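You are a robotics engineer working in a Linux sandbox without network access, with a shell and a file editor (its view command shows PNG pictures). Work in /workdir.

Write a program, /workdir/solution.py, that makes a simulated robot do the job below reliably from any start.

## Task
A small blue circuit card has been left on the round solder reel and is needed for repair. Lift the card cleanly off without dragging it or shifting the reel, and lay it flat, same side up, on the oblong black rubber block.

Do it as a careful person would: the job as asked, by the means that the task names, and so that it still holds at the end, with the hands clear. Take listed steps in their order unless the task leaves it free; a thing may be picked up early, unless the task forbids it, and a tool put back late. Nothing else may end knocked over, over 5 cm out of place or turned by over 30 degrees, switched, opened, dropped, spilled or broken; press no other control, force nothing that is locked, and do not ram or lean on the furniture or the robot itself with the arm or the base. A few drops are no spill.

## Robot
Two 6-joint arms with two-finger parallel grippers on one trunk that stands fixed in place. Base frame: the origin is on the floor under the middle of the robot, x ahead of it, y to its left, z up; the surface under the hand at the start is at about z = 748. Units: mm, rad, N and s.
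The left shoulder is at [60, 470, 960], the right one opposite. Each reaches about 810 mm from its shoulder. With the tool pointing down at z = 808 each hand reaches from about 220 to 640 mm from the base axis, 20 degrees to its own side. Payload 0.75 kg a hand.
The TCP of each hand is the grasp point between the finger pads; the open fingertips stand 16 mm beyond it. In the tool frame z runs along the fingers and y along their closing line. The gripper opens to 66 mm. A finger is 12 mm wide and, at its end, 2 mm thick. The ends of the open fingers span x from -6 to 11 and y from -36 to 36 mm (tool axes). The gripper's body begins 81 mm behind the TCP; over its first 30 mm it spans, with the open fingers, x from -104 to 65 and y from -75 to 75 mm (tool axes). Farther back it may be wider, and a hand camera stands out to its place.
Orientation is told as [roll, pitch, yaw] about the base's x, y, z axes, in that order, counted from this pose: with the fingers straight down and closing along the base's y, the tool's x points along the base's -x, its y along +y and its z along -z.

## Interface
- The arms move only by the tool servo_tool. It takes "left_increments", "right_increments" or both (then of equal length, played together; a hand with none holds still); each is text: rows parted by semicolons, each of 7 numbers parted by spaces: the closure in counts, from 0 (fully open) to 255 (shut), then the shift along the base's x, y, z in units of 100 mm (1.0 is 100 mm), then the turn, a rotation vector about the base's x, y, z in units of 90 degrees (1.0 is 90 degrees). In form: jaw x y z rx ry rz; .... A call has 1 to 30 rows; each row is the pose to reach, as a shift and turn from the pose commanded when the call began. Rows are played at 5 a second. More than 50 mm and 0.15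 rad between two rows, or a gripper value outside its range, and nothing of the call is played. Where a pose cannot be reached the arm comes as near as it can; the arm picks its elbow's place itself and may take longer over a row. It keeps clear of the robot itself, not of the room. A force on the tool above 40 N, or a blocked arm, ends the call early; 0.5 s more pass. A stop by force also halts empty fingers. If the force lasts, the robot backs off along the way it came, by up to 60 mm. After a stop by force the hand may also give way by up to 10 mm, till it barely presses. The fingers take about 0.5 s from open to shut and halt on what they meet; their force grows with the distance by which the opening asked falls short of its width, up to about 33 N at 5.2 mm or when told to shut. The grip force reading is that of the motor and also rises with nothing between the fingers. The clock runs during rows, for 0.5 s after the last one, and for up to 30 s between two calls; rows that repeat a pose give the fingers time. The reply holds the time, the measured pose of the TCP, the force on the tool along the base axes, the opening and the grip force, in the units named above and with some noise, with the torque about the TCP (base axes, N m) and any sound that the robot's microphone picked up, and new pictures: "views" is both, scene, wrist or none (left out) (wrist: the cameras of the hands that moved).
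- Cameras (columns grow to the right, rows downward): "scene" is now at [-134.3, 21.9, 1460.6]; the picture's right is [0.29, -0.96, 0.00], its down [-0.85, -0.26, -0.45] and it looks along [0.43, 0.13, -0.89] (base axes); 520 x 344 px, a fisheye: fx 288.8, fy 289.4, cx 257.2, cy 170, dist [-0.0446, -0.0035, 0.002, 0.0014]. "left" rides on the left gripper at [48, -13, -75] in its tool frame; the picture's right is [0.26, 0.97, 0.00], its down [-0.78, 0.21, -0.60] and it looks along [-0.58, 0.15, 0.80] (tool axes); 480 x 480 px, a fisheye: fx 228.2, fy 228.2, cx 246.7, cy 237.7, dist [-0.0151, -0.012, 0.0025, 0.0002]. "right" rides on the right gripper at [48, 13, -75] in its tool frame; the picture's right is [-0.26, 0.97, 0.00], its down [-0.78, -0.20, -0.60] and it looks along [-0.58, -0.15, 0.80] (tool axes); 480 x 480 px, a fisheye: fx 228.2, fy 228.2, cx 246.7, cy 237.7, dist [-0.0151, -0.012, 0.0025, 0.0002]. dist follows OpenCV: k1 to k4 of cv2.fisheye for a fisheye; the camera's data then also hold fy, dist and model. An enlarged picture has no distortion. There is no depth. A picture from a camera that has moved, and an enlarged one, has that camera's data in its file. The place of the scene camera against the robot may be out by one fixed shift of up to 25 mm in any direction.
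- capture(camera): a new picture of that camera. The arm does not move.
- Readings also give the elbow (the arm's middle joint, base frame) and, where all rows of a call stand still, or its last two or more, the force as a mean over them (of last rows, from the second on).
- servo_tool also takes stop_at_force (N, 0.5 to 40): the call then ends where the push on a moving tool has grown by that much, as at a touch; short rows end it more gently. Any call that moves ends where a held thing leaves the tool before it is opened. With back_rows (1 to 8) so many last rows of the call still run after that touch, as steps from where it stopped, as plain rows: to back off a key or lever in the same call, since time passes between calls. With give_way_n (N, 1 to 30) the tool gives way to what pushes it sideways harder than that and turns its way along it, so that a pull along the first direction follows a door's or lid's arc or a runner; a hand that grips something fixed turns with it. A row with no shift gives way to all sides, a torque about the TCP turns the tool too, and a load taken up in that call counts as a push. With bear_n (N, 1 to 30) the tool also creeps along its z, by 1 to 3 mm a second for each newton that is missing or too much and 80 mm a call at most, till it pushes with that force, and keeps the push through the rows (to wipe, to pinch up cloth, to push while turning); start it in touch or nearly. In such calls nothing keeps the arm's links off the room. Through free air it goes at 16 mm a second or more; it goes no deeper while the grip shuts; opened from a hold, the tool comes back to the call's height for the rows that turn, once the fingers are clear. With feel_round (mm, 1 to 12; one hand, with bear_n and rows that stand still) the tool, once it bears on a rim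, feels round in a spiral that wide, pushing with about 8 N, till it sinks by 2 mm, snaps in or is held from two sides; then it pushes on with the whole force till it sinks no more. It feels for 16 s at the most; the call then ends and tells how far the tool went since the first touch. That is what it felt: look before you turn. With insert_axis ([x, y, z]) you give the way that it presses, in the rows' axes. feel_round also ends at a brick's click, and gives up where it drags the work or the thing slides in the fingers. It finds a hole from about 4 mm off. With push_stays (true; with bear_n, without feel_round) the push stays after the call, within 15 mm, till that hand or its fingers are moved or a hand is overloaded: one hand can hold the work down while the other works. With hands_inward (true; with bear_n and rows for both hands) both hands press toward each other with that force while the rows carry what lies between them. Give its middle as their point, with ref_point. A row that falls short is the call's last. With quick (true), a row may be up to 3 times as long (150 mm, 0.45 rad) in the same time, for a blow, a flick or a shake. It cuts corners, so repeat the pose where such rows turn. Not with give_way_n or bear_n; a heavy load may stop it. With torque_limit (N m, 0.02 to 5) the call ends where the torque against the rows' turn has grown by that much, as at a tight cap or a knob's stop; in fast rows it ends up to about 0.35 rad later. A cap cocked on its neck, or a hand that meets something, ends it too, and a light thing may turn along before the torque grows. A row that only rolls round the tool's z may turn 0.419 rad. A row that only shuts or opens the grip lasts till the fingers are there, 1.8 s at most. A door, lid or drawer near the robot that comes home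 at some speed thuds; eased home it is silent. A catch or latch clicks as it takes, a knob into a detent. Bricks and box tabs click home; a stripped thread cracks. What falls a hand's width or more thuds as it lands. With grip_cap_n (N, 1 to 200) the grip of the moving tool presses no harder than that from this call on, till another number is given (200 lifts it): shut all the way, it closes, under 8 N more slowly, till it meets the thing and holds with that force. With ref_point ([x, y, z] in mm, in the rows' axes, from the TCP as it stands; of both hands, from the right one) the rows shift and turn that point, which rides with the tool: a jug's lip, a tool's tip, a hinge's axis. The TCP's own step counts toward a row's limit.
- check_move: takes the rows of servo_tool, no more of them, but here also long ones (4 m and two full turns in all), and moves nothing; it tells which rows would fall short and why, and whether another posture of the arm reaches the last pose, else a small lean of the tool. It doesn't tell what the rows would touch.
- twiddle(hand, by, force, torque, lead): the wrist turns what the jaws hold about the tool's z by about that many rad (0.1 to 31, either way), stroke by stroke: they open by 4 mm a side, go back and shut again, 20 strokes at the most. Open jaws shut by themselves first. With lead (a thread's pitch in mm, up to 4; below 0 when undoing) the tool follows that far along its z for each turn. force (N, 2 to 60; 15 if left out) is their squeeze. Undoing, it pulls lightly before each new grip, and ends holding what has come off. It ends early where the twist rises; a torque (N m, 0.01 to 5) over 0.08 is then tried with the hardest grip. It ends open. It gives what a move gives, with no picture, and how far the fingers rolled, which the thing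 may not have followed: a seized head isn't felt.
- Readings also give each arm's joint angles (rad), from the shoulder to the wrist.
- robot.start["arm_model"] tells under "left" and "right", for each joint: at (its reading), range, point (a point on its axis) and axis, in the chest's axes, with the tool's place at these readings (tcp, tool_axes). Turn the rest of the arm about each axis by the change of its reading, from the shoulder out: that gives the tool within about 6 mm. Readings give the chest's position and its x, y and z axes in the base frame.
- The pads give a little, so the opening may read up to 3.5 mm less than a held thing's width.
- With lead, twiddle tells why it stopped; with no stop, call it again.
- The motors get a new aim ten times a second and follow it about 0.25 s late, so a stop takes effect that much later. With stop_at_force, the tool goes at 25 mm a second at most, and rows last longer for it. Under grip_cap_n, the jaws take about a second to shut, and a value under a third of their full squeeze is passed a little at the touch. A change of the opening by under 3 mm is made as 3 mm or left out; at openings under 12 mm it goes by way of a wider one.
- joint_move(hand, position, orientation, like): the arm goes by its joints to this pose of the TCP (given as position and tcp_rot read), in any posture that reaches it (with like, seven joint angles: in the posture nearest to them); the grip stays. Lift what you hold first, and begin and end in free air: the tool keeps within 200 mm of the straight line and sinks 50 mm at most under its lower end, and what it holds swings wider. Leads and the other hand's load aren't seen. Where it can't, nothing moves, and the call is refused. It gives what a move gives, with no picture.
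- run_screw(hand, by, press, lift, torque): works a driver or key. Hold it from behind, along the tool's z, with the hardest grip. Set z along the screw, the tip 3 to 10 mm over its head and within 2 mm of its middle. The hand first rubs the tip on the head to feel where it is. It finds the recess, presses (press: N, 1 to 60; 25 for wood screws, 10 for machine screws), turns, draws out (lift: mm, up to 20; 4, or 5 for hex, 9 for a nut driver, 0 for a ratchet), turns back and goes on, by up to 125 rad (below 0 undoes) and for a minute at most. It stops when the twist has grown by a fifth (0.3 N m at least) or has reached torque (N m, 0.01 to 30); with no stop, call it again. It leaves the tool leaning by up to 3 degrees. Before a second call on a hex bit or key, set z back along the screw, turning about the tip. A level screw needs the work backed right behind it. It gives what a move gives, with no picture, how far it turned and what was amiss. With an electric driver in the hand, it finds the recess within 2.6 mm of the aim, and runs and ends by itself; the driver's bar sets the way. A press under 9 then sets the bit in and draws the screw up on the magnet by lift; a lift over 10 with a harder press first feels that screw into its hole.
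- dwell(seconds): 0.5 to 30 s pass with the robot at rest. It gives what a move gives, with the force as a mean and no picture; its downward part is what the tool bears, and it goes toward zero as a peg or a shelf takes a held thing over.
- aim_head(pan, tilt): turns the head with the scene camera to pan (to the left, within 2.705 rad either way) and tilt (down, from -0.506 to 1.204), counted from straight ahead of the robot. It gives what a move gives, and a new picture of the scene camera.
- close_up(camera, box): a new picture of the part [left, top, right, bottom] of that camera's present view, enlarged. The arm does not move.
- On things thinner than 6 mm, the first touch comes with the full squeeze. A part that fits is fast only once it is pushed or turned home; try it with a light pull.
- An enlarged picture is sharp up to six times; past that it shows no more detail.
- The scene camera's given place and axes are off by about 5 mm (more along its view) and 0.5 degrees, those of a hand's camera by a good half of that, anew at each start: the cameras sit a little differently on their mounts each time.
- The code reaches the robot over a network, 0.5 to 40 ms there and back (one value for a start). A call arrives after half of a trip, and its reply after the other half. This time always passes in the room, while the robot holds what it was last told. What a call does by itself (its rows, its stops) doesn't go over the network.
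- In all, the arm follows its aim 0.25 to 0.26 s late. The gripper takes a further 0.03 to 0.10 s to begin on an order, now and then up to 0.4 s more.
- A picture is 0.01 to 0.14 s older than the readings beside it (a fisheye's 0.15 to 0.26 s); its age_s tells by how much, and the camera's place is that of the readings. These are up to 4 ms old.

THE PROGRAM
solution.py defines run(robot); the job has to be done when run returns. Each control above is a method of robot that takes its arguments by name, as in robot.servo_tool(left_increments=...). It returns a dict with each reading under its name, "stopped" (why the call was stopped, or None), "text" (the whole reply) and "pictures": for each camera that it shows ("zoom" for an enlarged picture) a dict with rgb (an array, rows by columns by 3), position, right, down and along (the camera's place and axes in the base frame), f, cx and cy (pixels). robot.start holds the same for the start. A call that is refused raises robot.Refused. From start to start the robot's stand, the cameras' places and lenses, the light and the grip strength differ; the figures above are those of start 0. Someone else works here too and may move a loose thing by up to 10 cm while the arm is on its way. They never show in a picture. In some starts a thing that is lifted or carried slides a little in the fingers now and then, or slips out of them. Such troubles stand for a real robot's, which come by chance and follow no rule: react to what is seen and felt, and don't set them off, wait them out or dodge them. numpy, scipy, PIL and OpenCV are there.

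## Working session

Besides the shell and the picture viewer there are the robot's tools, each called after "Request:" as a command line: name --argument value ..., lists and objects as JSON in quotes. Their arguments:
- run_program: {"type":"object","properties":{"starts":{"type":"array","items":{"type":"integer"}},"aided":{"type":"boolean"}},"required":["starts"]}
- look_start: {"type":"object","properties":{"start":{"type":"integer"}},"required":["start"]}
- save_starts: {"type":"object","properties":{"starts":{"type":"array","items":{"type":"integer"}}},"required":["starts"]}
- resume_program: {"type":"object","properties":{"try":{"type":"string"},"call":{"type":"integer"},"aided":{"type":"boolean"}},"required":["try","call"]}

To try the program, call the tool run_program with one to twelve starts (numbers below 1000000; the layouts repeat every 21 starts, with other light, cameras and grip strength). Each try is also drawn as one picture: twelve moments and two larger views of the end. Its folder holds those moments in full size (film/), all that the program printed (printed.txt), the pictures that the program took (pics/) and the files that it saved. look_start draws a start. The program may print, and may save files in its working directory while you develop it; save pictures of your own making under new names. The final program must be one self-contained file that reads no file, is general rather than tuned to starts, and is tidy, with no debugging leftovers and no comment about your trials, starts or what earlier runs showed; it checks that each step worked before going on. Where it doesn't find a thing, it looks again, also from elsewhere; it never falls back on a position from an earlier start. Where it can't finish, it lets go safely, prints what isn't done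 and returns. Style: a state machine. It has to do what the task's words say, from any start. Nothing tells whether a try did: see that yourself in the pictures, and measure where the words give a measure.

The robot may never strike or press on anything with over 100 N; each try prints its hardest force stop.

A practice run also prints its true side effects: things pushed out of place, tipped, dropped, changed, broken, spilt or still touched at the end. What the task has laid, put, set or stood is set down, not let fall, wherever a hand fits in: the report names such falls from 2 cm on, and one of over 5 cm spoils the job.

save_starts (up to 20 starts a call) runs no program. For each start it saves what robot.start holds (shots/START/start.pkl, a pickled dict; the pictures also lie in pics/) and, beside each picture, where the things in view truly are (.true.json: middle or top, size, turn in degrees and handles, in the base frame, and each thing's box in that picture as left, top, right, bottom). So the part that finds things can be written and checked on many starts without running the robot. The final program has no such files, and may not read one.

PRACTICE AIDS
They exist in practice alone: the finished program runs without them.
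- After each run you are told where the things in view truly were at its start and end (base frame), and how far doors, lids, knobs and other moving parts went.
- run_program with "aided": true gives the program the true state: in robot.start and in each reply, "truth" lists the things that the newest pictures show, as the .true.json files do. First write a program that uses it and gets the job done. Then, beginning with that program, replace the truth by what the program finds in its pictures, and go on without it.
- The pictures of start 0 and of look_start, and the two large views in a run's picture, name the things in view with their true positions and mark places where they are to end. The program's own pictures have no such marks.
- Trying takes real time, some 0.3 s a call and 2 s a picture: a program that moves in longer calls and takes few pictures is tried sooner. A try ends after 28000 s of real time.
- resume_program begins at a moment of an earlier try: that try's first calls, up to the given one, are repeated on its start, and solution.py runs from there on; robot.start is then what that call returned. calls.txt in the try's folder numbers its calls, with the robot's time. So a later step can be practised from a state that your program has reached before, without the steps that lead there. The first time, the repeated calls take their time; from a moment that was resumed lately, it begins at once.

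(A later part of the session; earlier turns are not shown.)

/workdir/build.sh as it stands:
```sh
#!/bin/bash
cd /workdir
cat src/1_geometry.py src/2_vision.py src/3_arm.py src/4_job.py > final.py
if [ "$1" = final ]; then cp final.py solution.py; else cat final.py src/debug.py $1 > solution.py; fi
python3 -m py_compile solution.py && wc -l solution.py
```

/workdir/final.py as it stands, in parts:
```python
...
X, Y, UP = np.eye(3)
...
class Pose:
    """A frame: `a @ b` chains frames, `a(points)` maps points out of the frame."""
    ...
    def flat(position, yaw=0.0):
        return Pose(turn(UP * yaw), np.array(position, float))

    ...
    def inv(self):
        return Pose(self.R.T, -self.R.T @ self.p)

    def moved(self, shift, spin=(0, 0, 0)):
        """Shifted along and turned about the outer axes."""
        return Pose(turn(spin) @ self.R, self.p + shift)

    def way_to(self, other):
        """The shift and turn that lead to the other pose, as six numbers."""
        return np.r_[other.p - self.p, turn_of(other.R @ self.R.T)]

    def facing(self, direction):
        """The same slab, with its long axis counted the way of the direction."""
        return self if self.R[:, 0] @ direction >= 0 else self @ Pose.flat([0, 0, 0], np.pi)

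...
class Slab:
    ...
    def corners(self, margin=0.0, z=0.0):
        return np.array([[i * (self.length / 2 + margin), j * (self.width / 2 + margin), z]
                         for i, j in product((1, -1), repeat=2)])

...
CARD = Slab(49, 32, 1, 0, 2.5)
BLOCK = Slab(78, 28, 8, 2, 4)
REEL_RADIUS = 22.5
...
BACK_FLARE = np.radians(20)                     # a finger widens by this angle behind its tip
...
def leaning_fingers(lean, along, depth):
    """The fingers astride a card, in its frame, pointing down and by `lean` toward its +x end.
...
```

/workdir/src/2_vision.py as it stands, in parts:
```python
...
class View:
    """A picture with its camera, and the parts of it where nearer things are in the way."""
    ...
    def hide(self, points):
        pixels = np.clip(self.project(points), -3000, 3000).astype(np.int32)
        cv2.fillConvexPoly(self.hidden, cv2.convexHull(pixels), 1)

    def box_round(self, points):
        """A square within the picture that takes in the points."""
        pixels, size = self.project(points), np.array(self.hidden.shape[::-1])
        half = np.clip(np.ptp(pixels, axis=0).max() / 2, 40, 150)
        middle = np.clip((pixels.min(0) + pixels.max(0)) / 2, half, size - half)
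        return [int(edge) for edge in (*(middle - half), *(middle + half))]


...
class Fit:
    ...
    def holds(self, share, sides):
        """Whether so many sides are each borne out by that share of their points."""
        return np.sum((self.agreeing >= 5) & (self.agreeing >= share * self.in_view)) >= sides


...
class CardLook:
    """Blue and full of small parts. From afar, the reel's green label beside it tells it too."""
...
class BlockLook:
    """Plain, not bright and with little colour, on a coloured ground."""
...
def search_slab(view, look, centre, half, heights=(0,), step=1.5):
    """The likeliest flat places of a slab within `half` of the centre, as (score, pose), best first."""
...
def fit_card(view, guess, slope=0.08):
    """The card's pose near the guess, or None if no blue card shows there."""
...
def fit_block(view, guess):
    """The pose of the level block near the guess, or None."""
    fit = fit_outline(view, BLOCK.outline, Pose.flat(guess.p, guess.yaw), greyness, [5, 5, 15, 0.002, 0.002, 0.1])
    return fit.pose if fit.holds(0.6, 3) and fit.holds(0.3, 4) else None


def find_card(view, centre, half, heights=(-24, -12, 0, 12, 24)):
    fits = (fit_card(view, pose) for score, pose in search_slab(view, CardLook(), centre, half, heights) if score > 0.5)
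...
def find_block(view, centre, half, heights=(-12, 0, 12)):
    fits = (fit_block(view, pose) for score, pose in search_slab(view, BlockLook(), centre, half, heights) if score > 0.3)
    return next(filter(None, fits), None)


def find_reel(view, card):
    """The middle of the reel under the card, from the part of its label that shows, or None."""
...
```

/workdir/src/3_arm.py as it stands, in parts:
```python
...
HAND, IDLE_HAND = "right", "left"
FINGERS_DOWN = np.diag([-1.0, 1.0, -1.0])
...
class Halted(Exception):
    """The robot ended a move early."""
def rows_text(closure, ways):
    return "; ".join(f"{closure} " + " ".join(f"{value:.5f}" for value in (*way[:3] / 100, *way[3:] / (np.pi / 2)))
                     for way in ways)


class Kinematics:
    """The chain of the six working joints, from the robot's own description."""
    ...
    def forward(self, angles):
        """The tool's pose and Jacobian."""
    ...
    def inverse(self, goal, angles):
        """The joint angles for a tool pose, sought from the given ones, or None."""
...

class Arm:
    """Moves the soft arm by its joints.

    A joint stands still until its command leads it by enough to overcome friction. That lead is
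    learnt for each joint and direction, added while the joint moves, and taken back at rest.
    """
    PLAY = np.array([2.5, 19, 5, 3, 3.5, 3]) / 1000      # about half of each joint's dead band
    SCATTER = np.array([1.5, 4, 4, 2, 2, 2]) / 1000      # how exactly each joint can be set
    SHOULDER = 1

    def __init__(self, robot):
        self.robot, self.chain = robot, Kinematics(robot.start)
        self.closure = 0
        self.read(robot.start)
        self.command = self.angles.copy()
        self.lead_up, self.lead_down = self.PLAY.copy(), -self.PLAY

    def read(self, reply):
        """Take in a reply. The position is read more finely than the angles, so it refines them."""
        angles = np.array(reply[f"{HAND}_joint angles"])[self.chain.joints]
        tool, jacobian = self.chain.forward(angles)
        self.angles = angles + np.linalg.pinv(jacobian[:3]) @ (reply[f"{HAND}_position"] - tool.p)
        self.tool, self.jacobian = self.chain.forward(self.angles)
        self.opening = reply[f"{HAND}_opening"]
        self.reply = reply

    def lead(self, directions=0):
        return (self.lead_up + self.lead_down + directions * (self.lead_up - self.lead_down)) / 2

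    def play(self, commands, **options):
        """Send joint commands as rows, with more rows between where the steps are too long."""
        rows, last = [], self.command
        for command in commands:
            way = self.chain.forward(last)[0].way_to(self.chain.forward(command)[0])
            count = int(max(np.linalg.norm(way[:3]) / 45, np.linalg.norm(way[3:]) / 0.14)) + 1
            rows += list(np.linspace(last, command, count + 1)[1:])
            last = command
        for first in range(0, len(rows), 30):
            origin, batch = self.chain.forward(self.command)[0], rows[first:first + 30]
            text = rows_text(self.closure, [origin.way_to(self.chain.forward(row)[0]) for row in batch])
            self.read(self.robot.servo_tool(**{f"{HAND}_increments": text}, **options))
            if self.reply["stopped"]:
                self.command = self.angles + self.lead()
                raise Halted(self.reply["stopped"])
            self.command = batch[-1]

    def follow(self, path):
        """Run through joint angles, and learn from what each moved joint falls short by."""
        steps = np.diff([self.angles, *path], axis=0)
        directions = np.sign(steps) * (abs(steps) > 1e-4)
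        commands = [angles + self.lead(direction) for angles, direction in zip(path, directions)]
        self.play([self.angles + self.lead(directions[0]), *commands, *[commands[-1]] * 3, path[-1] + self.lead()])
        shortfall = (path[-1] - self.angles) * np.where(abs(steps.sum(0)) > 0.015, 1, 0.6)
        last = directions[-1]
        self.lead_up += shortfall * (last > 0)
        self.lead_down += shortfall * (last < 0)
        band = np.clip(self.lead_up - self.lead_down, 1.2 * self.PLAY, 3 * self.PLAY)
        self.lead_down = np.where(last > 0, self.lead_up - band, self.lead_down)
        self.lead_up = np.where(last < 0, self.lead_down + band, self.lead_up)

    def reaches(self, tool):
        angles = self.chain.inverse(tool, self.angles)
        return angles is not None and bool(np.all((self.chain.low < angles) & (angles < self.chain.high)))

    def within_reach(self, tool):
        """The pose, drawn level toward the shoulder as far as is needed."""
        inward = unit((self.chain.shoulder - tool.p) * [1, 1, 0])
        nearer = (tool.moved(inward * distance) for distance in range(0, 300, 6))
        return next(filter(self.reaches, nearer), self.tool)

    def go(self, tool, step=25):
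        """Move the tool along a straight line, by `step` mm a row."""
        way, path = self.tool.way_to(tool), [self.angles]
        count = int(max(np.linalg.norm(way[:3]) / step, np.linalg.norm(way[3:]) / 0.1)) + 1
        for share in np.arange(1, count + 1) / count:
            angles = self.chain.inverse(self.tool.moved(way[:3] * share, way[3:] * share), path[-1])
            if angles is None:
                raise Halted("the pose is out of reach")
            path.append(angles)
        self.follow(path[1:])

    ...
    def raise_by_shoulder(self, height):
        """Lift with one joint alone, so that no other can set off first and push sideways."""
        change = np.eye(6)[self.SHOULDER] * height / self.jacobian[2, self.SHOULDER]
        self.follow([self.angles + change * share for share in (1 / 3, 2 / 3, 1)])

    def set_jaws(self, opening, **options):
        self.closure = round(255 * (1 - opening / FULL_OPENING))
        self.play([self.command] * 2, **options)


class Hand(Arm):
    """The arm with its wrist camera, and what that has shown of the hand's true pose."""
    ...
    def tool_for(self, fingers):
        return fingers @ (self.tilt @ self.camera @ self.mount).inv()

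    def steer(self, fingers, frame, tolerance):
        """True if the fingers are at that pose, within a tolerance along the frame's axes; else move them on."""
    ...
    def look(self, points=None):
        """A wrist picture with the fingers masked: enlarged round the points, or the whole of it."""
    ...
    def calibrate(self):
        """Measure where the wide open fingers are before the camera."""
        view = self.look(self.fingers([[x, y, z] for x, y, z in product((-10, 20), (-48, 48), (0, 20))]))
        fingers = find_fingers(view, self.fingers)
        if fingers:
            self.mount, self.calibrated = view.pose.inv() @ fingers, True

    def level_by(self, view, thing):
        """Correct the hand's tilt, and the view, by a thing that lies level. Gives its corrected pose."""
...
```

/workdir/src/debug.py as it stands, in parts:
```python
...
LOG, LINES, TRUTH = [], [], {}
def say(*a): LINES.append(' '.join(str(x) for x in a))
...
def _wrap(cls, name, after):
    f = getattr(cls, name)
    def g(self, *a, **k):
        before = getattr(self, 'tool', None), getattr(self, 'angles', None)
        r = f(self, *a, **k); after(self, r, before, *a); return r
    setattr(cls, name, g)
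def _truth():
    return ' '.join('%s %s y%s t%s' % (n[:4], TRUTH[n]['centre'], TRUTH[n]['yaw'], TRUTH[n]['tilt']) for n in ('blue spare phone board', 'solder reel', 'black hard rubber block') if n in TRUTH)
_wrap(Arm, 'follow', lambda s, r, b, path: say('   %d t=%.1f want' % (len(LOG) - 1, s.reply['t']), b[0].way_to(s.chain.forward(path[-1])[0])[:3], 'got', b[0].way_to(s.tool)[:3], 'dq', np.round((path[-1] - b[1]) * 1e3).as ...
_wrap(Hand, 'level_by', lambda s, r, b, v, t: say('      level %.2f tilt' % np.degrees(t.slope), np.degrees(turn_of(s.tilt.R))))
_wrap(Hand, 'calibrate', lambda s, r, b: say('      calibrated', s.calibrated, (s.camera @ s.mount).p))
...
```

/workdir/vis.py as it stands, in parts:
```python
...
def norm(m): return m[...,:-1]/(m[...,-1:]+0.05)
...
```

View /workdir/v/a.png

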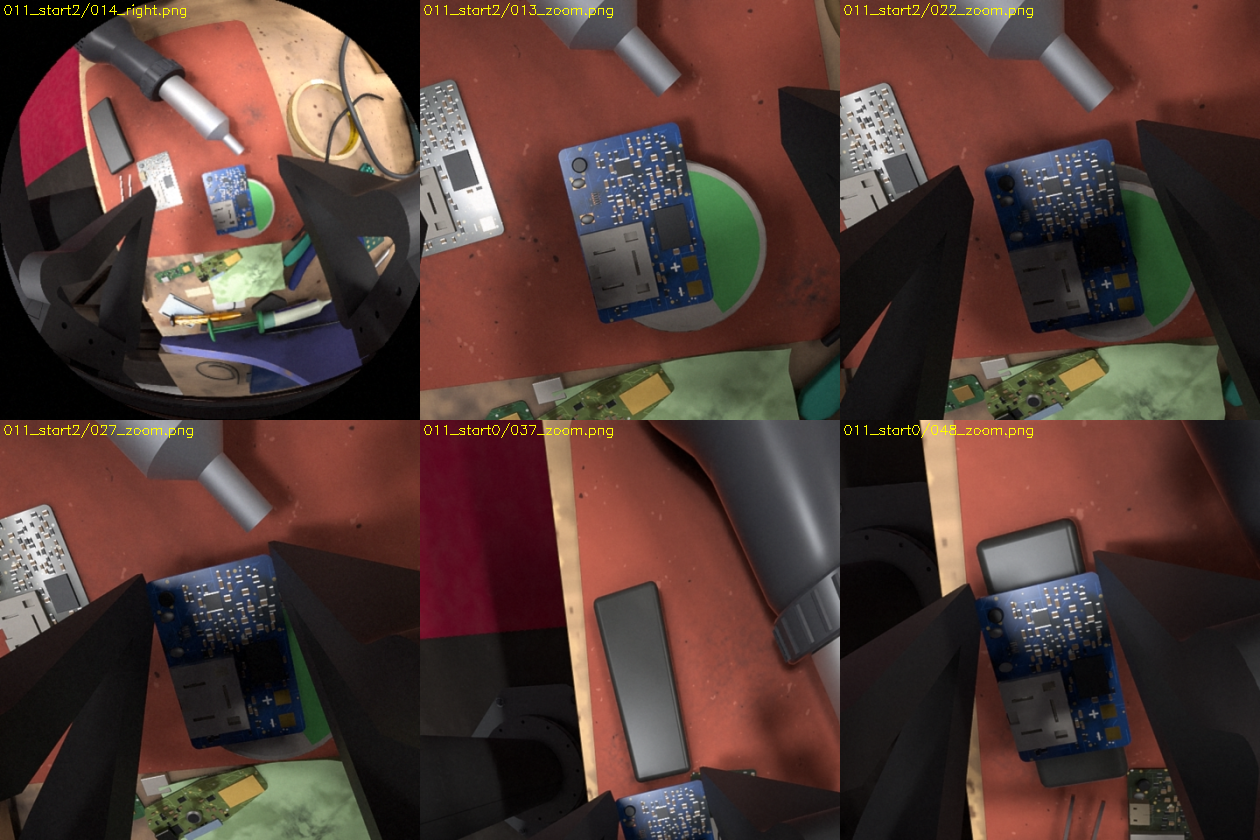

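```bash
cd /workdir && cp -r src src_v1 && python3 - <<'EOF'
import re
s=open('src/3_arm.py').read()
a=s.index('class Arm:'); b=s.index('    def reaches(self, tool):')
s=s[:a]+'''class Arm:
    """Moves the soft arm by its joints.

    A joint stands still until its command leads it by enough to overcome its load and friction.
    The lead for the load is learnt from each move; that for friction is given only while it moves.
    """
    PLAY = np.array([2, 20, 6, 3, 4, 2.5]) / 1000        # about half of each joint's dead band
    SCATTER = np.array([1.5, 4, 4, 2, 2, 2]) / 1000      # how exactly each joint can be set
    LEARNING = np.array([0.6, 0.8, 0.6, 0.6, 0.6, 0.6])
    SHOULDER = np.eye(6)[1]

    def __init__(self, robot):
        self.robot, self.chain = robot, Kinematics(robot.start)
        self.closure = 0
        self.read(robot.start)
        self.command, self.sag = self.angles.copy(), np.zeros(6)

    def read(self, reply):
        """Take in a reply. The position is read more finely than the angles, so it refines them."""
        angles = np.array(reply[f"{HAND}_joint angles"])[self.chain.joints]
        tool, jacobian = self.chain.forward(angles)
        self.angles = angles + np.linalg.pinv(jacobian[:3]) @ (reply[f"{HAND}_position"] - tool.p)
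        self.tool, self.jacobian = self.chain.forward(self.angles)
        self.opening = reply[f"{HAND}_opening"]
        self.reply = reply
        if reply.get("stopped"):
            self.command = self.angles + self.lead(self.SHOULDER)
            raise Halted(reply["stopped"])

    def lead(self, directions=0):
        return self.sag + directions * self.PLAY

    def angles_for(self, tool, near):
        angles = self.chain.inverse(tool, near)
        if angles is None:
            raise Halted("the pose is out of reach")
        return angles

    def swing(self, tool):
        """Move by the joints through free air. From then on the robot's own command is known exactly."""
        goal, like = self.angles_for(tool, self.angles), np.zeros(7)
        like[self.chain.joints] = command = goal + self.lead(np.sign(goal - self.angles))
        aim = self.chain.forward(command)[0]
        orientation = Rotation.from_matrix(aim.R @ FINGERS_DOWN).as_euler("xyz")
        self.read(self.robot.joint_move(hand=HAND, position=aim.p.tolist(), orientation=orientation.tolist(),
                                        like=like.tolist()))
        self.command = command
        self.sag += goal - self.angles

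    def play(self, commands, **options):
        """Send joint commands as rows, with more rows between where the steps are too long."""
        rows, last = [], self.command
        for command in commands:
            way = self.chain.forward(last)[0].way_to(self.chain.forward(command)[0])
            count = int(max(np.linalg.norm(way[:3]) / 45, np.linalg.norm(way[3:]) / 0.14)) + 1
            rows += list(np.linspace(last, command, count + 1)[1:])
            last = command
        for first in range(0, len(rows), 30):
            origin, batch = self.chain.forward(self.command)[0], rows[first:first + 30]
            text = rows_text(self.closure, [origin.way_to(self.chain.forward(row)[0]) for row in batch])
            self.read(self.robot.servo_tool(**{f"{HAND}_increments": text}, **options))
            self.command = batch[-1]

    def follow(self, path):
        """Run through joint angles, and learn from what each moved joint falls short by."""
        steps = np.diff([self.angles, *path], axis=0)
        directions = np.sign(steps) * (abs(steps) > 1e-4)
        commands = [angles + self.lead(direction) for angles, direction in zip(path, directions)]
        self.play([self.angles + self.lead(directions[0]), *commands, *[commands[-1]] * 3,
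                   *[path[-1] + self.lead()] * 2])
        self.sag += self.LEARNING * abs(directions[-1]) * (path[-1] - self.angles)

'''+s[b:]
s=s.replace('''            angles = self.chain.inverse(self.tool.moved(way[:3] * share, way[3:] * share), path[-1])
            if angles is None:
                raise Halted("the pose is out of reach")
            path.append(angles)
''','''            path.append(self.angles_for(self.tool.moved(way[:3] * share, way[3:] * share), path[-1]))
''')
s=s.replace('''        """Lift with one joint alone, so that no other can set off first and push sideways."""
        change = np.eye(6)[self.SHOULDER] * height / self.jacobian[2, self.SHOULDER]
        self.follow([self.angles + change * share for share in (1 / 3, 2 / 3, 1)])
''','''        """Lift or lower with one joint alone, so that no other can set off first and push sideways."""
        change, start = self.SHOULDER * height / (self.jacobian[2] @ self.SHOULDER), self.tool.p[2]
        self.follow([self.angles + change * share for share in (1 / 3, 2 / 3, 1)])
        return self.tool.p[2] - start
''')
open('src/3_arm.py','w').write(s)

s=open('src/2_vision.py').read()
s=s.replace('''    return fit.pose if fit.holds(0.6, 3) and fit.holds(0.3, 4) else None


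def find_card''','''    return fit.pose if fit.holds(0.5, 3) and fit.agreeing.sum() > 0.6 * fit.in_view.sum() else None


def find_card''')
open('src/2_vision.py','w').write(s)
EOF
cat > src/4_job.py <<'EOF'
# ----------------------------------------------------------------------------------------- job

WORK_AREA = np.array([430.0, 20.0, 775.0])    # the middle of the bench top that the hand can reach
HEAD_VIEWS = ((0.0, 0.85), (0.25, 0.95), (-0.25, 0.75))
HIGH = 1120.0                                 # a height at which the hands are out of the way
VIEW_LEAN = np.radians(25)
LEANS = np.radians(np.arange(18, 32, 1.5))
GRIP_OPENING = 42.0
GRIP_FORCE = 10.0
GRIP_DEPTH = 5.0                              # of the fingertips below the card
REEL_CLEARANCE = 2.2
CARRY_HEIGHT = 15.0


class State(Enum):
    SURVEY = auto()
    FIND_CARD = auto()
    APPROACH = auto()
    GRIP_CARD = auto()
    LIFT = auto()
    CARRY = auto()
    LOWER = auto()
    RELEASE = auto()
    VERIFY = auto()
    RECOVER = auto()
    GIVE_UP = auto()
    DONE = auto()


class Job:
    """One method for each state; each does its step, checks it and names the next state."""
    MOST_VISITS = 6

    def __init__(self, robot):
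        self.robot, self.hand = robot, Hand(robot)
        self.visits = Counter()
        self.card = self.block = self.reel = None    # where they were last seen
        self.grip = None                             # the fingers, in the card's frame
        self.leads = []                              # places that may be the card, from the head camera

    def run(self):
        state = State.SURVEY
        while state is not State.DONE:
            self.visits[state] += 1
            if self.visits[state] > self.MOST_VISITS:
                state = State.GIVE_UP
            try:
                state = getattr(self, state.name.lower())()
            except Halted as reason:
                print(f"{state.name} was halted: {reason}")
                state = State.RECOVER

    # -- helpers

    def outward(self, slab):
        return slab.facing(slab.p - self.hand.chain.shoulder)

    def viewpoint(self, slab, height):
        """The tool's pose for looking down on a slab, as near to over it as the arm reaches."""
        fingers = Pose.flat(slab.p + UP * height, slab.yaw) @ leaning_fingers(VIEW_LEAN, 18, 0)
        return self.hand.within_reach(self.hand.tool_for(fingers))

    def rise(self, height, step=10):
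        self.hand.go(self.hand.within_reach(self.hand.tool.moved(UP * height)), step)

    def see_card(self):
        """Measure the card anew near where it was. Gives the view, or None if it isn't there."""
        view = self.hand.look(self.card(CARD.corners(22)))
        card = fit_card(view, self.card) or find_card(view, self.card.p, 50)
        if card is None:
            return None
        self.card = self.outward(card)
        return view

    def goal_on_block(self, shift=0.0):
        return self.block @ Pose.flat([-shift, 0, CARD.thickness])

    def plan_grip(self):
        """The grip with the least lean that reaches both the card and its place on the block."""
        x, y, _ = self.card.inv()(self.reel)
        rim = x + np.sqrt(max(REEL_RADIUS ** 2 - (CARD.width / 2 - abs(y)) ** 2, 0))
        for lean in LEANS:
            grip = leaning_fingers(lean, rim + REEL_CLEARANCE + GRIP_DEPTH * np.tan(lean + BACK_FLARE), GRIP_DEPTH)
            places = [self.card, self.card.moved(UP * CARRY_HEIGHT), self.goal_on_block().moved(UP * CARRY_HEIGHT),
                      self.goal_on_block()]
            if all(self.hand.reaches(self.hand.tool_for(place @ grip)) for place in places):
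                break
        return grip

    # -- states

    def survey(self):
        hand = self.hand
        climb = HIGH - hand.reply[f"{IDLE_HAND}_position"][2]
        ways = [np.r_[UP * climb * k / 6, 0, 0, 0] for k in range(1, 7)]
        self.robot.servo_tool(**{f"{IDLE_HAND}_increments": rows_text(0, ways)})
        hand.swing(hand.within_reach(hand.tool.moved(UP * (HIGH - hand.tool.p[2]))))
        pan, tilt = HEAD_VIEWS[(self.visits[State.SURVEY] - 1) % len(HEAD_VIEWS)]
        scene = View(self.robot.aim_head(pan=pan, tilt=tilt)["pictures"]["scene"])
        box = scene.box_round(WORK_AREA + np.array([[-190, 0, 0], [190, 0, 0], [0, -200, 0], [0, 200, 0]]))
        view = View(self.robot.close_up(camera="scene", box=box)["pictures"]["zoom"])
        cards = search_slab(view, CardLook(label_weight=0.5), WORK_AREA, 220, step=2)
        blocks = search_slab(view, BlockLook(), WORK_AREA - UP * 10, 220, step=2)
        self.leads = [self.outward(pose) for _, pose in cards]
        self.block = self.outward(blocks[0][1])
        return State.FIND_CARD

    def find_card(self):
        hand = self.hand
        lead = Pose.flat(self.leads.pop(0).p, np.pi / 2)
        hand.swing(self.viewpoint(lead, HIGH - lead.p[2] - 100))
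        hand.go(self.viewpoint(lead, 85))
        view = hand.look()
        self.card = search_slab(view, CardLook(), lead.p, 110, (-24, -12, 0, 12, 24))[0][1]
        if not self.see_card():
            return State.FIND_CARD if self.leads else State.SURVEY
        for height in (45, 35, 55):
            hand.go(self.viewpoint(self.card, height), step=15)
            if not hand.calibrated:
                hand.calibrate()
            if hand.calibrated:
                break
        view = self.see_card()
        self.card = hand.level_by(view, self.card)
        self.reel = find_reel(view, self.card)
        block = search_slab(hand.look(), BlockLook(), self.block.p, 110, (-12, 0, 12))[0][1]
        view = hand.look(block(BLOCK.corners(25)))
        self.block = self.outward(find_block(view, block.p, 60) or block)
        return State.APPROACH

    def approach(self):
        hand = self.hand
        self.grip = self.plan_grip()
        hand.set_jaws(GRIP_OPENING, grip_cap_n=GRIP_FORCE)
        hand.go(hand.tool_for((self.card @ self.grip).moved(UP * 24)), step=10)
        for height, tolerance in ((10, [1.5, 1.2, 2.5, 0.03, 0.05, 0.025]), (0, [1.0, 0.7, 1.2, 0.04, 0.07, 0.03])):
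            for _ in range(10):
                view = self.see_card()
                if not view:
                    return State.RECOVER
                self.card = hand.level_by(view, self.card)
                if hand.steer((self.card @ self.grip).moved(UP * height), self.card, tolerance):
                    break
        return State.GRIP_CARD

    def grip_card(self):
        self.hand.set_jaws(CARD.width + 3.5)
        self.hand.set_jaws(0)
        if abs(self.hand.opening - CARD.width + 1) > 3.5 or not self.see_card():
            return State.RECOVER
        return State.LIFT

    def see_held(self):
        hand = self.hand
        self.card = hand.fingers @ self.grip.inv()
        view = self.see_card()
        if view:
            self.grip = self.card.inv() @ hand.fingers
        return view

    def lift(self):
        hand = self.hand
        self.grip = self.card.inv() @ hand.fingers
        start = hand.tool
        for _ in range(8):
            if hand.tool.p[2] - start.p[2] > 2.5:
                break
            hand.raise_by_shoulder(4)
        hand.go(start.moved(UP * CARRY_HEIGHT), step=4)
        return State.CARRY if self.see_held() else State.RECOVER

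    def carry(self):
        hand = self.hand
        short = self.goal_on_block(80).moved(UP * (self.card.p[2] - self.block.p[2]))
        hand.go(hand.within_reach(hand.tool_for(short @ self.grip)), step=15)
        if not self.see_held():
            return State.RECOVER
        view = hand.look(self.block(BLOCK.corners(25)))
        view.hide(self.card(CARD.corners(0.7)))
        block = find_block(view, self.block.p, 70)
        if not block:
            return State.GIVE_UP
        self.block = self.outward(block)
        hand.go(hand.tool_for(self.goal_on_block().moved(UP * 22) @ self.grip), step=12)
        return State.LOWER

    def lower(self):
        hand = self.hand
        for height, tolerance in ((9, [2.5, 0.8, 2, 0.04, 0.04, 0.025]), (2.5, [3, 1.5, 1.5, 0.06, 0.06, 0.05])):
            for _ in range(10):
                self.card = hand.fingers @ self.grip.inv()
                view = hand.look(np.vstack([self.block(BLOCK.corners(12)), self.card(CARD.corners(8))]))
                card = fit_card(view, self.card)
                if not card:
                    return State.RECOVER
                self.card, self.grip = card, card.inv() @ hand.fingers
                view.hide(card(CARD.corners(0.7)))
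                block = fit_block(view, self.block) or find_block(view, self.block.p, 60)
                if not block:
                    return State.GIVE_UP
                self.block = self.outward(block)
                if hand.steer(self.goal_on_block().moved(UP * height) @ self.grip, self.block, tolerance):
                    break
        stalls = 0
        for _ in range(6):
            stalls = stalls + 1 if hand.raise_by_shoulder(-2.5) > -0.8 else 0
            if stalls == 2:
                break
        return State.RELEASE

    def release(self):
        hand = self.hand
        hand.set_jaws(CARD.width + 3.5)
        hand.set_jaws(GRIP_OPENING)
        start = hand.tool
        for _ in range(8):
            if hand.tool.p[2] - start.p[2] > 5:
                break
            hand.raise_by_shoulder(8)
        self.rise(30)
        return State.VERIFY

    def verify(self):
        self.see_card()
        self.rise(80, step=25)
        return State.DONE

    def recover(self):
        return State.GIVE_UP

    def give_up(self):
        print("Not done.")
        return State.DONE


def run(robot):
    Job(robot).run()


EOF
python3 - <<'EOF'
s=open('/workdir/src/debug.py').read()
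s=s.replace("_wrap(Hand, 'level_by'","""_wrap(Arm, 'set_jaws', lambda s, r, b, o: say('   %d t=%.1f jaws %.0f moved' % (len(LOG) - 1, s.reply['t'], o), b[0].way_to(s.tool)[:3], 'dq', np.round((s.angles - b[1]) * 1e3).astype(int), 'op', s.opening, _truth()))
_wrap(Arm, 'swing', lambda s, r, b, o: say('   %d t=%.1f swing' % (len(LOG) - 1, s.reply['t']), s.tool.p, 'sag', np.round(s.sag * 1e3).astype(int)))
_wrap(Hand, 'level_by'""")
s=s.replace("'F%.0f' % np.linalg.norm(s.reply['right_force']), 'op', s.opening))","'sag', np.round(s.sag * 1e3).astype(int), 'op', s.opening))")
open('/workdir/src/debug.py','w').write(s)
EOF
./build.sh
```

```text
953 solution.py
```

Request:
run_program --starts '[0,1,2]' --aided true

```text
start 0: the program ran to its end; ended at 94 s after 70 calls; force stops 0; side effects: none; picture: runs/014_start0/film.png
truly, at the start (base frame, mm): blue spare phone board middle [478.0, -15.0, 788.0], turned -92.0 degrees; black hard rubber block middle [385.0, 75.0, 766.0], turned -80.0 degrees; solder reel middle [487.0, -24.0, 775.0], turned -90.0 degrees; zoom knob middle [395.0, 265.0, 947.0], turned to 60.0 degrees (shut 0.0, open 240.0); microscope head middle [426.0, 260.0, 939.0], slid to -0.5 (shut -20.0, open 30.0); ring lamp dial middle [378.0, 267.0, 866.0], turned to 0.0 degrees (shut 0.0, open 180.0); gold screwdriver middle [423.0, -139.0, 767.0], turned -9.0 degrees; small phone display middle [394.0, -128.0, 761.0], turned -136.0 degrees; syringe plunger middle [450.0, -148.0, 780.0], slid to 0.0 (shut 0.0, open 45.0); steel tweezers leaf middle [373.0, -45.0, 767.0], turned to -0.0 degrees (shut 0.0, open 4.0); steel tweezers middle [380.0, -36.0, 767.0], turned 77.0 degrees; hot-air gun middle [428.0, 139.0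, 789.0], turned -61.0 degrees; narrow charging board middle [405.0, -76.0, 762.0], turned -171.0 degrees; grey rubber boot middle [412.0, -158.0, 762.0], turned -115.0 degrees; cream paper strip middle [421.0, -104.0, 760.0], its own corners [[408.0, -99.0, 760.0], [408.0, -109.0, 760.0], [434.0, -109.0, 760.0], [434.0, -99.0, 760.0]], 100% lying open; paper scrap middle [449.0, -128.0, 760.0], its own corners [[433.0, -117.0, 760.0], [431.0, -134.0, 760.0], [465.0, -138.0, 760.0], [467.0, -121.0, 760.0]], 100% lying open
truly, at the end (base frame, mm): blue spare phone board middle [386.0, 71.0, 772.0], turned -81.0 degrees; black hard rubber block middle [385.0, 76.0, 766.0], turned -81.0 degrees; solder reel middle [475.0, -12.0, 775.0], turned -90.0 degrees; hot-air gun middle [434.0, 132.0, 790.0], turned -60.0 degrees; burnt charging port middle [408.0, 24.0, 765.0], turned -89.0 degrees; red silicone mat middle [450.0, 52.0, 761.0], turned -90.0 degrees; phone board middle [421.0, 15.0, 764.0], turned -89.0 degrees; steel tweezers leaf middle [372.0, -44.0, 767.0], turned to -0.0 degrees (shut 0.0, open 4.0); steel tweezers middle [379.0, -35.0, 767.0], turned 77.0 degrees; ring lamp dial middle [378.0, 267.0, 866.0], turned to 0.0 degrees (shut 0.0, open 180.0); microscope head middle [426.0, 260.0, 939.0], slid to -0.5 (shut -20.0, open 30.0); zoom knob middle [395.0, 265.0, 947.0], turned to 60.0 degrees (shut 0.0, open 240.0); small shield can middle [435.0, -66.0, 761.0], turned -90.0 degrees; narrow charging board middle [405.0, -76.0, 762.0], turned -171.0 degrees; scrap microphone board middle [451.0, -78.0, 763.0], turned -162.0 degrees; cream paper strip middle [421.0, -104.0, 760.0], its own corners [[408.0, -99.0, 760.0], [408.0, -109.0, 760.0], [434.0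, -109.0, 760.0], [434.0, -99.0, 760.0]], 100% lying open
truly, parts that move: zoom knob turns from 0 (shut) to 240 (open) degrees: 60 at the start, 60 to 60 on the way, 60 at the end; microscope head slides from -20 (shut) to 30 (open) mm: -0.5 at the start, -0.5 to -0.5 on the way, -0.5 at the end; ring lamp dial turns from 0 (shut) to 180 (open) degrees: 0 at the start, 0 to 0 on the way, 0 at the end; syringe plunger slides from 0 (shut) to 45 (open) mm: 0 at the start, 0 to 0 on the way, 0 at the end; steel tweezers leaf turns from 0 (shut) to 4 (open) degrees: -0 at the start, -0 to -0 on the way, -0 at the end

start 1: the program ran to its end; ended at 48 s after 37 calls; force stops 0; side effects: spare board is still touched; picture: runs/014_start1/film.png
truly, at the start (base frame, mm): blue spare phone board middle [429.0, 34.0, 788.0], turned -92.0 degrees; black hard rubber block middle [335.0, 125.0, 766.0], turned -80.0 degrees; solder reel middle [437.0, 26.0, 775.0], turned -90.0 degrees; zoom knob middle [345.0, 315.0, 947.0], turned to 60.0 degrees (shut 0.0, open 240.0); microscope head middle [376.0, 310.0, 939.0], slid to -0.3 (shut -20.0, open 30.0); ring lamp dial middle [328.0, 317.0, 866.0], turned to 0.0 degrees (shut 0.0, open 180.0); focus knob middle [515.0, 291.0, 863.0], turned to -3.2 degrees (shut -200.0, open 300.0); hot-air gun middle [378.0, 188.0, 789.0], turned -61.0 degrees; syringe plunger middle [400.0, -98.0, 780.0], slid to 0.0 (shut 0.0, open 45.0); gold screwdriver middle [373.0, -89.0, 767.0], turned -9.0 degrees; grey rubber boot middle [362.0, -107.0, 762.0], turned -115.0 degrees; small phone display middle [344.0, -78.0, 761.0], turned -136.0 degrees; cream paper strip middle [371.0, -54.0, 760.0], its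 own corners [[358.0, -49.0, 760.0], [358.0, -59.0, 760.0], [384.0, -59.0, 760.0], [384.0, -49.0, 760.0]], 100% lying open; paper scrap middle [399.0, -78.0, 760.0], its own corners [[383.0, -67.0, 760.0], [381.0, -84.0, 760.0], [415.0, -88.0, 760.0], [417.0, -71.0, 760.0]], 100% lying open; narrow charging board middle [355.0, -26.0, 762.0], turned -171.0 degrees; flux syringe middle [469.0, -103.0, 776.0], turned 175.0 degrees
truly, at the end (base frame, mm): blue spare phone board middle [344.0, 128.0, 798.0], turned -82.0 degrees; black hard rubber block middle [335.0, 125.0, 766.0], turned -80.0 degrees; solder reel middle [437.0, 26.0, 775.0], turned -90.0 degrees; hot-air gun middle [379.0, 188.0, 789.0], turned -61.0 degrees; burnt charging port middle [358.0, 74.0, 765.0], turned -89.0 degrees; red silicone mat middle [400.0, 102.0, 761.0], turned -90.0 degrees; phone board middle [371.0, 64.0, 764.0], turned -89.0 degrees; steel tweezers leaf middle [323.0, 5.0, 767.0], turned to -0.0 degrees (shut 0.0, open 4.0); steel tweezers middle [330.0, 14.0, 767.0], turned 77.0 degrees; small shield can middle [385.0, -15.0, 761.0], turned -90.0 degrees; narrow charging board middle [355.0, -26.0, 762.0], turned -171.0 degrees; ring lamp dial middle [328.0, 317.0, 866.0], turned to 0.0 degrees (shut 0.0, open 180.0); scrap microphone board middle [401.0, -28.0, 763.0], turned -162.0 degrees; zoom knob middle [345.0, 315.0, 947.0], turned to 60.0 degrees (shut 0.0, open 240.0); microscope head middle [376.0, 310.0, 939.0], slid to -0.3 (shut -20.0, open 30.0); cream paper strip middle [371.0, -54.0, 760.0], its own corners [[358.0, -49.0, 760.0], [358.0, -59.0, 760.0], [384.0, -59.0, 760.0], [384.0, -49.0, 760.0]], 100% lying open
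truly, parts that move: zoom knob turns from 0 (shut) to 240 (open) degrees: 60 at the start, 60 to 60 on the way, 60 at the end; microscope head slides from -20 (shut) to 30 (open) mm: -0.3 at the start, -0.3 to -0.3 on the way, -0.3 at the end; ring lamp dial turns from 0 (shut) to 180 (open) degrees: 0 at the start, 0 to 0 on the way, 0 at the end; focus knob turns from -200 (shut) to 300 (open) degrees: -3.2 at the start, -3.2 to -3.2 on the way, -3.2 at the end; syringe plunger slides from 0 (shut) to 45 (open) mm: 0 at the start, 0 to 0 on the way, 0 at the end; steel tweezers leaf turns from 0 (shut) to 4 (open) degrees: -0 at the start, -0 to -0 on the way, -0 at the end
Not done.

start 2: the program ran to its end; ended at 41 s after 35 calls; force stops 0; side effects: spare board is still touched; picture: runs/014_start2/film.png
truly, at the start (base frame, mm): blue spare phone board middle [430.0, -16.0, 788.0], turned -92.0 degrees; black hard rubber block middle [335.0, 75.0, 766.0], turned -80.0 degrees; solder reel middle [437.0, -24.0, 775.0], turned -90.0 degrees; zoom knob middle [345.0, 265.0, 947.0], turned to 60.0 degrees (shut 0.0, open 240.0); microscope head middle [376.0, 260.0, 939.0], slid to -0.3 (shut -20.0, open 30.0); ring lamp dial middle [328.0, 267.0, 866.0], turned to 0.0 degrees (shut 0.0, open 180.0); steel tweezers leaf middle [323.0, -45.0, 767.0], turned to -0.0 degrees (shut 0.0, open 4.0); steel tweezers middle [330.0, -36.0, 767.0], turned 77.0 degrees; narrow charging board middle [355.0, -76.0, 762.0], turned -171.0 degrees; small phone display middle [344.0, -128.0, 761.0], turned -136.0 degrees; gold screwdriver middle [373.0, -139.0, 767.0], turned -9.0 degrees; cream paper strip middle [371.0, -104.0, 760.0],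 its own corners [[358.0, -99.0, 760.0], [358.0, -109.0, 760.0], [384.0, -109.0, 760.0], [384.0, -99.0, 760.0]], 100% lying open; syringe plunger middle [400.0, -148.0, 780.0], slid to 0.0 (shut 0.0, open 45.0); phone board middle [371.0, 14.0, 764.0], turned -89.0 degrees; scrap microphone board middle [401.0, -78.0, 763.0], turned -162.0 degrees; paper scrap middle [399.0, -128.0, 760.0], its own corners [[383.0, -117.0, 760.0], [381.0, -134.0, 760.0], [415.0, -138.0, 760.0], [417.0, -121.0, 760.0]], 100% lying open
truly, at the end (base frame, mm): blue spare phone board middle [337.0, 79.0, 789.0], turned -80.0 degrees; black hard rubber block middle [335.0, 75.0, 766.0], turned -80.0 degrees; solder reel middle [437.0, -24.0, 775.0], turned -90.0 degrees; hot-air gun middle [379.0, 138.0, 789.0], turned -61.0 degrees; burnt charging port middle [358.0, 24.0, 765.0], turned -89.0 degrees; red silicone mat middle [400.0, 52.0, 761.0], turned -90.0 degrees; phone board middle [371.0, 14.0, 764.0], turned -89.0 degrees; steel tweezers leaf middle [323.0, -45.0, 767.0], turned to -0.0 degrees (shut 0.0, open 4.0); steel tweezers middle [330.0, -36.0, 767.0], turned 77.0 degrees; small shield can middle [385.0, -65.0, 761.0], turned -90.0 degrees; narrow charging board middle [355.0, -76.0, 762.0], turned -171.0 degrees; ring lamp dial middle [328.0, 267.0, 866.0], turned to 0.0 degrees (shut 0.0, open 180.0); scrap microphone board middle [401.0, -78.0, 763.0], turned -162.0 degrees; cream paper strip middle [371.0, -104.0, 760.0], its own corners [[358.0, -99.0, 760.0], [358.0, -109.0, 760.0], [384.0, -109.0, 760.0], [384.0, -99.0, 760.0]], 100% lying open; white coded backlight module middle [359.0, 298.0, 761.0], turned -98.0 degrees; green wiping cloth middle [425.0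, -94.0, 764.0], its own corners [[386.0, -66.0, 762.0], [387.0, -124.0, 763.0], [461.0, -120.0, 768.0], [464.0, -68.0, 768.0]], 93% lying open
truly, parts that move: zoom knob turns from 0 (shut) to 240 (open) degrees: 60 at the start, 60 to 60 on the way, 60 at the end; microscope head slides from -20 (shut) to 30 (open) mm: -0.3 at the start, -0.3 to -0.3 on the way, -0.3 at the end; ring lamp dial turns from 0 (shut) to 180 (open) degrees: 0 at the start, 0 to 0 on the way, 0 at the end; steel tweezers leaf turns from 0 (shut) to 4 (open) degrees: -0 at the start, -0 to -0 on the way, -0 at the end; syringe plunger slides from 0 (shut) to 45 (open) mm: 0 at the start, 0 to 0 on the way, 0 at the end
Not done.
```

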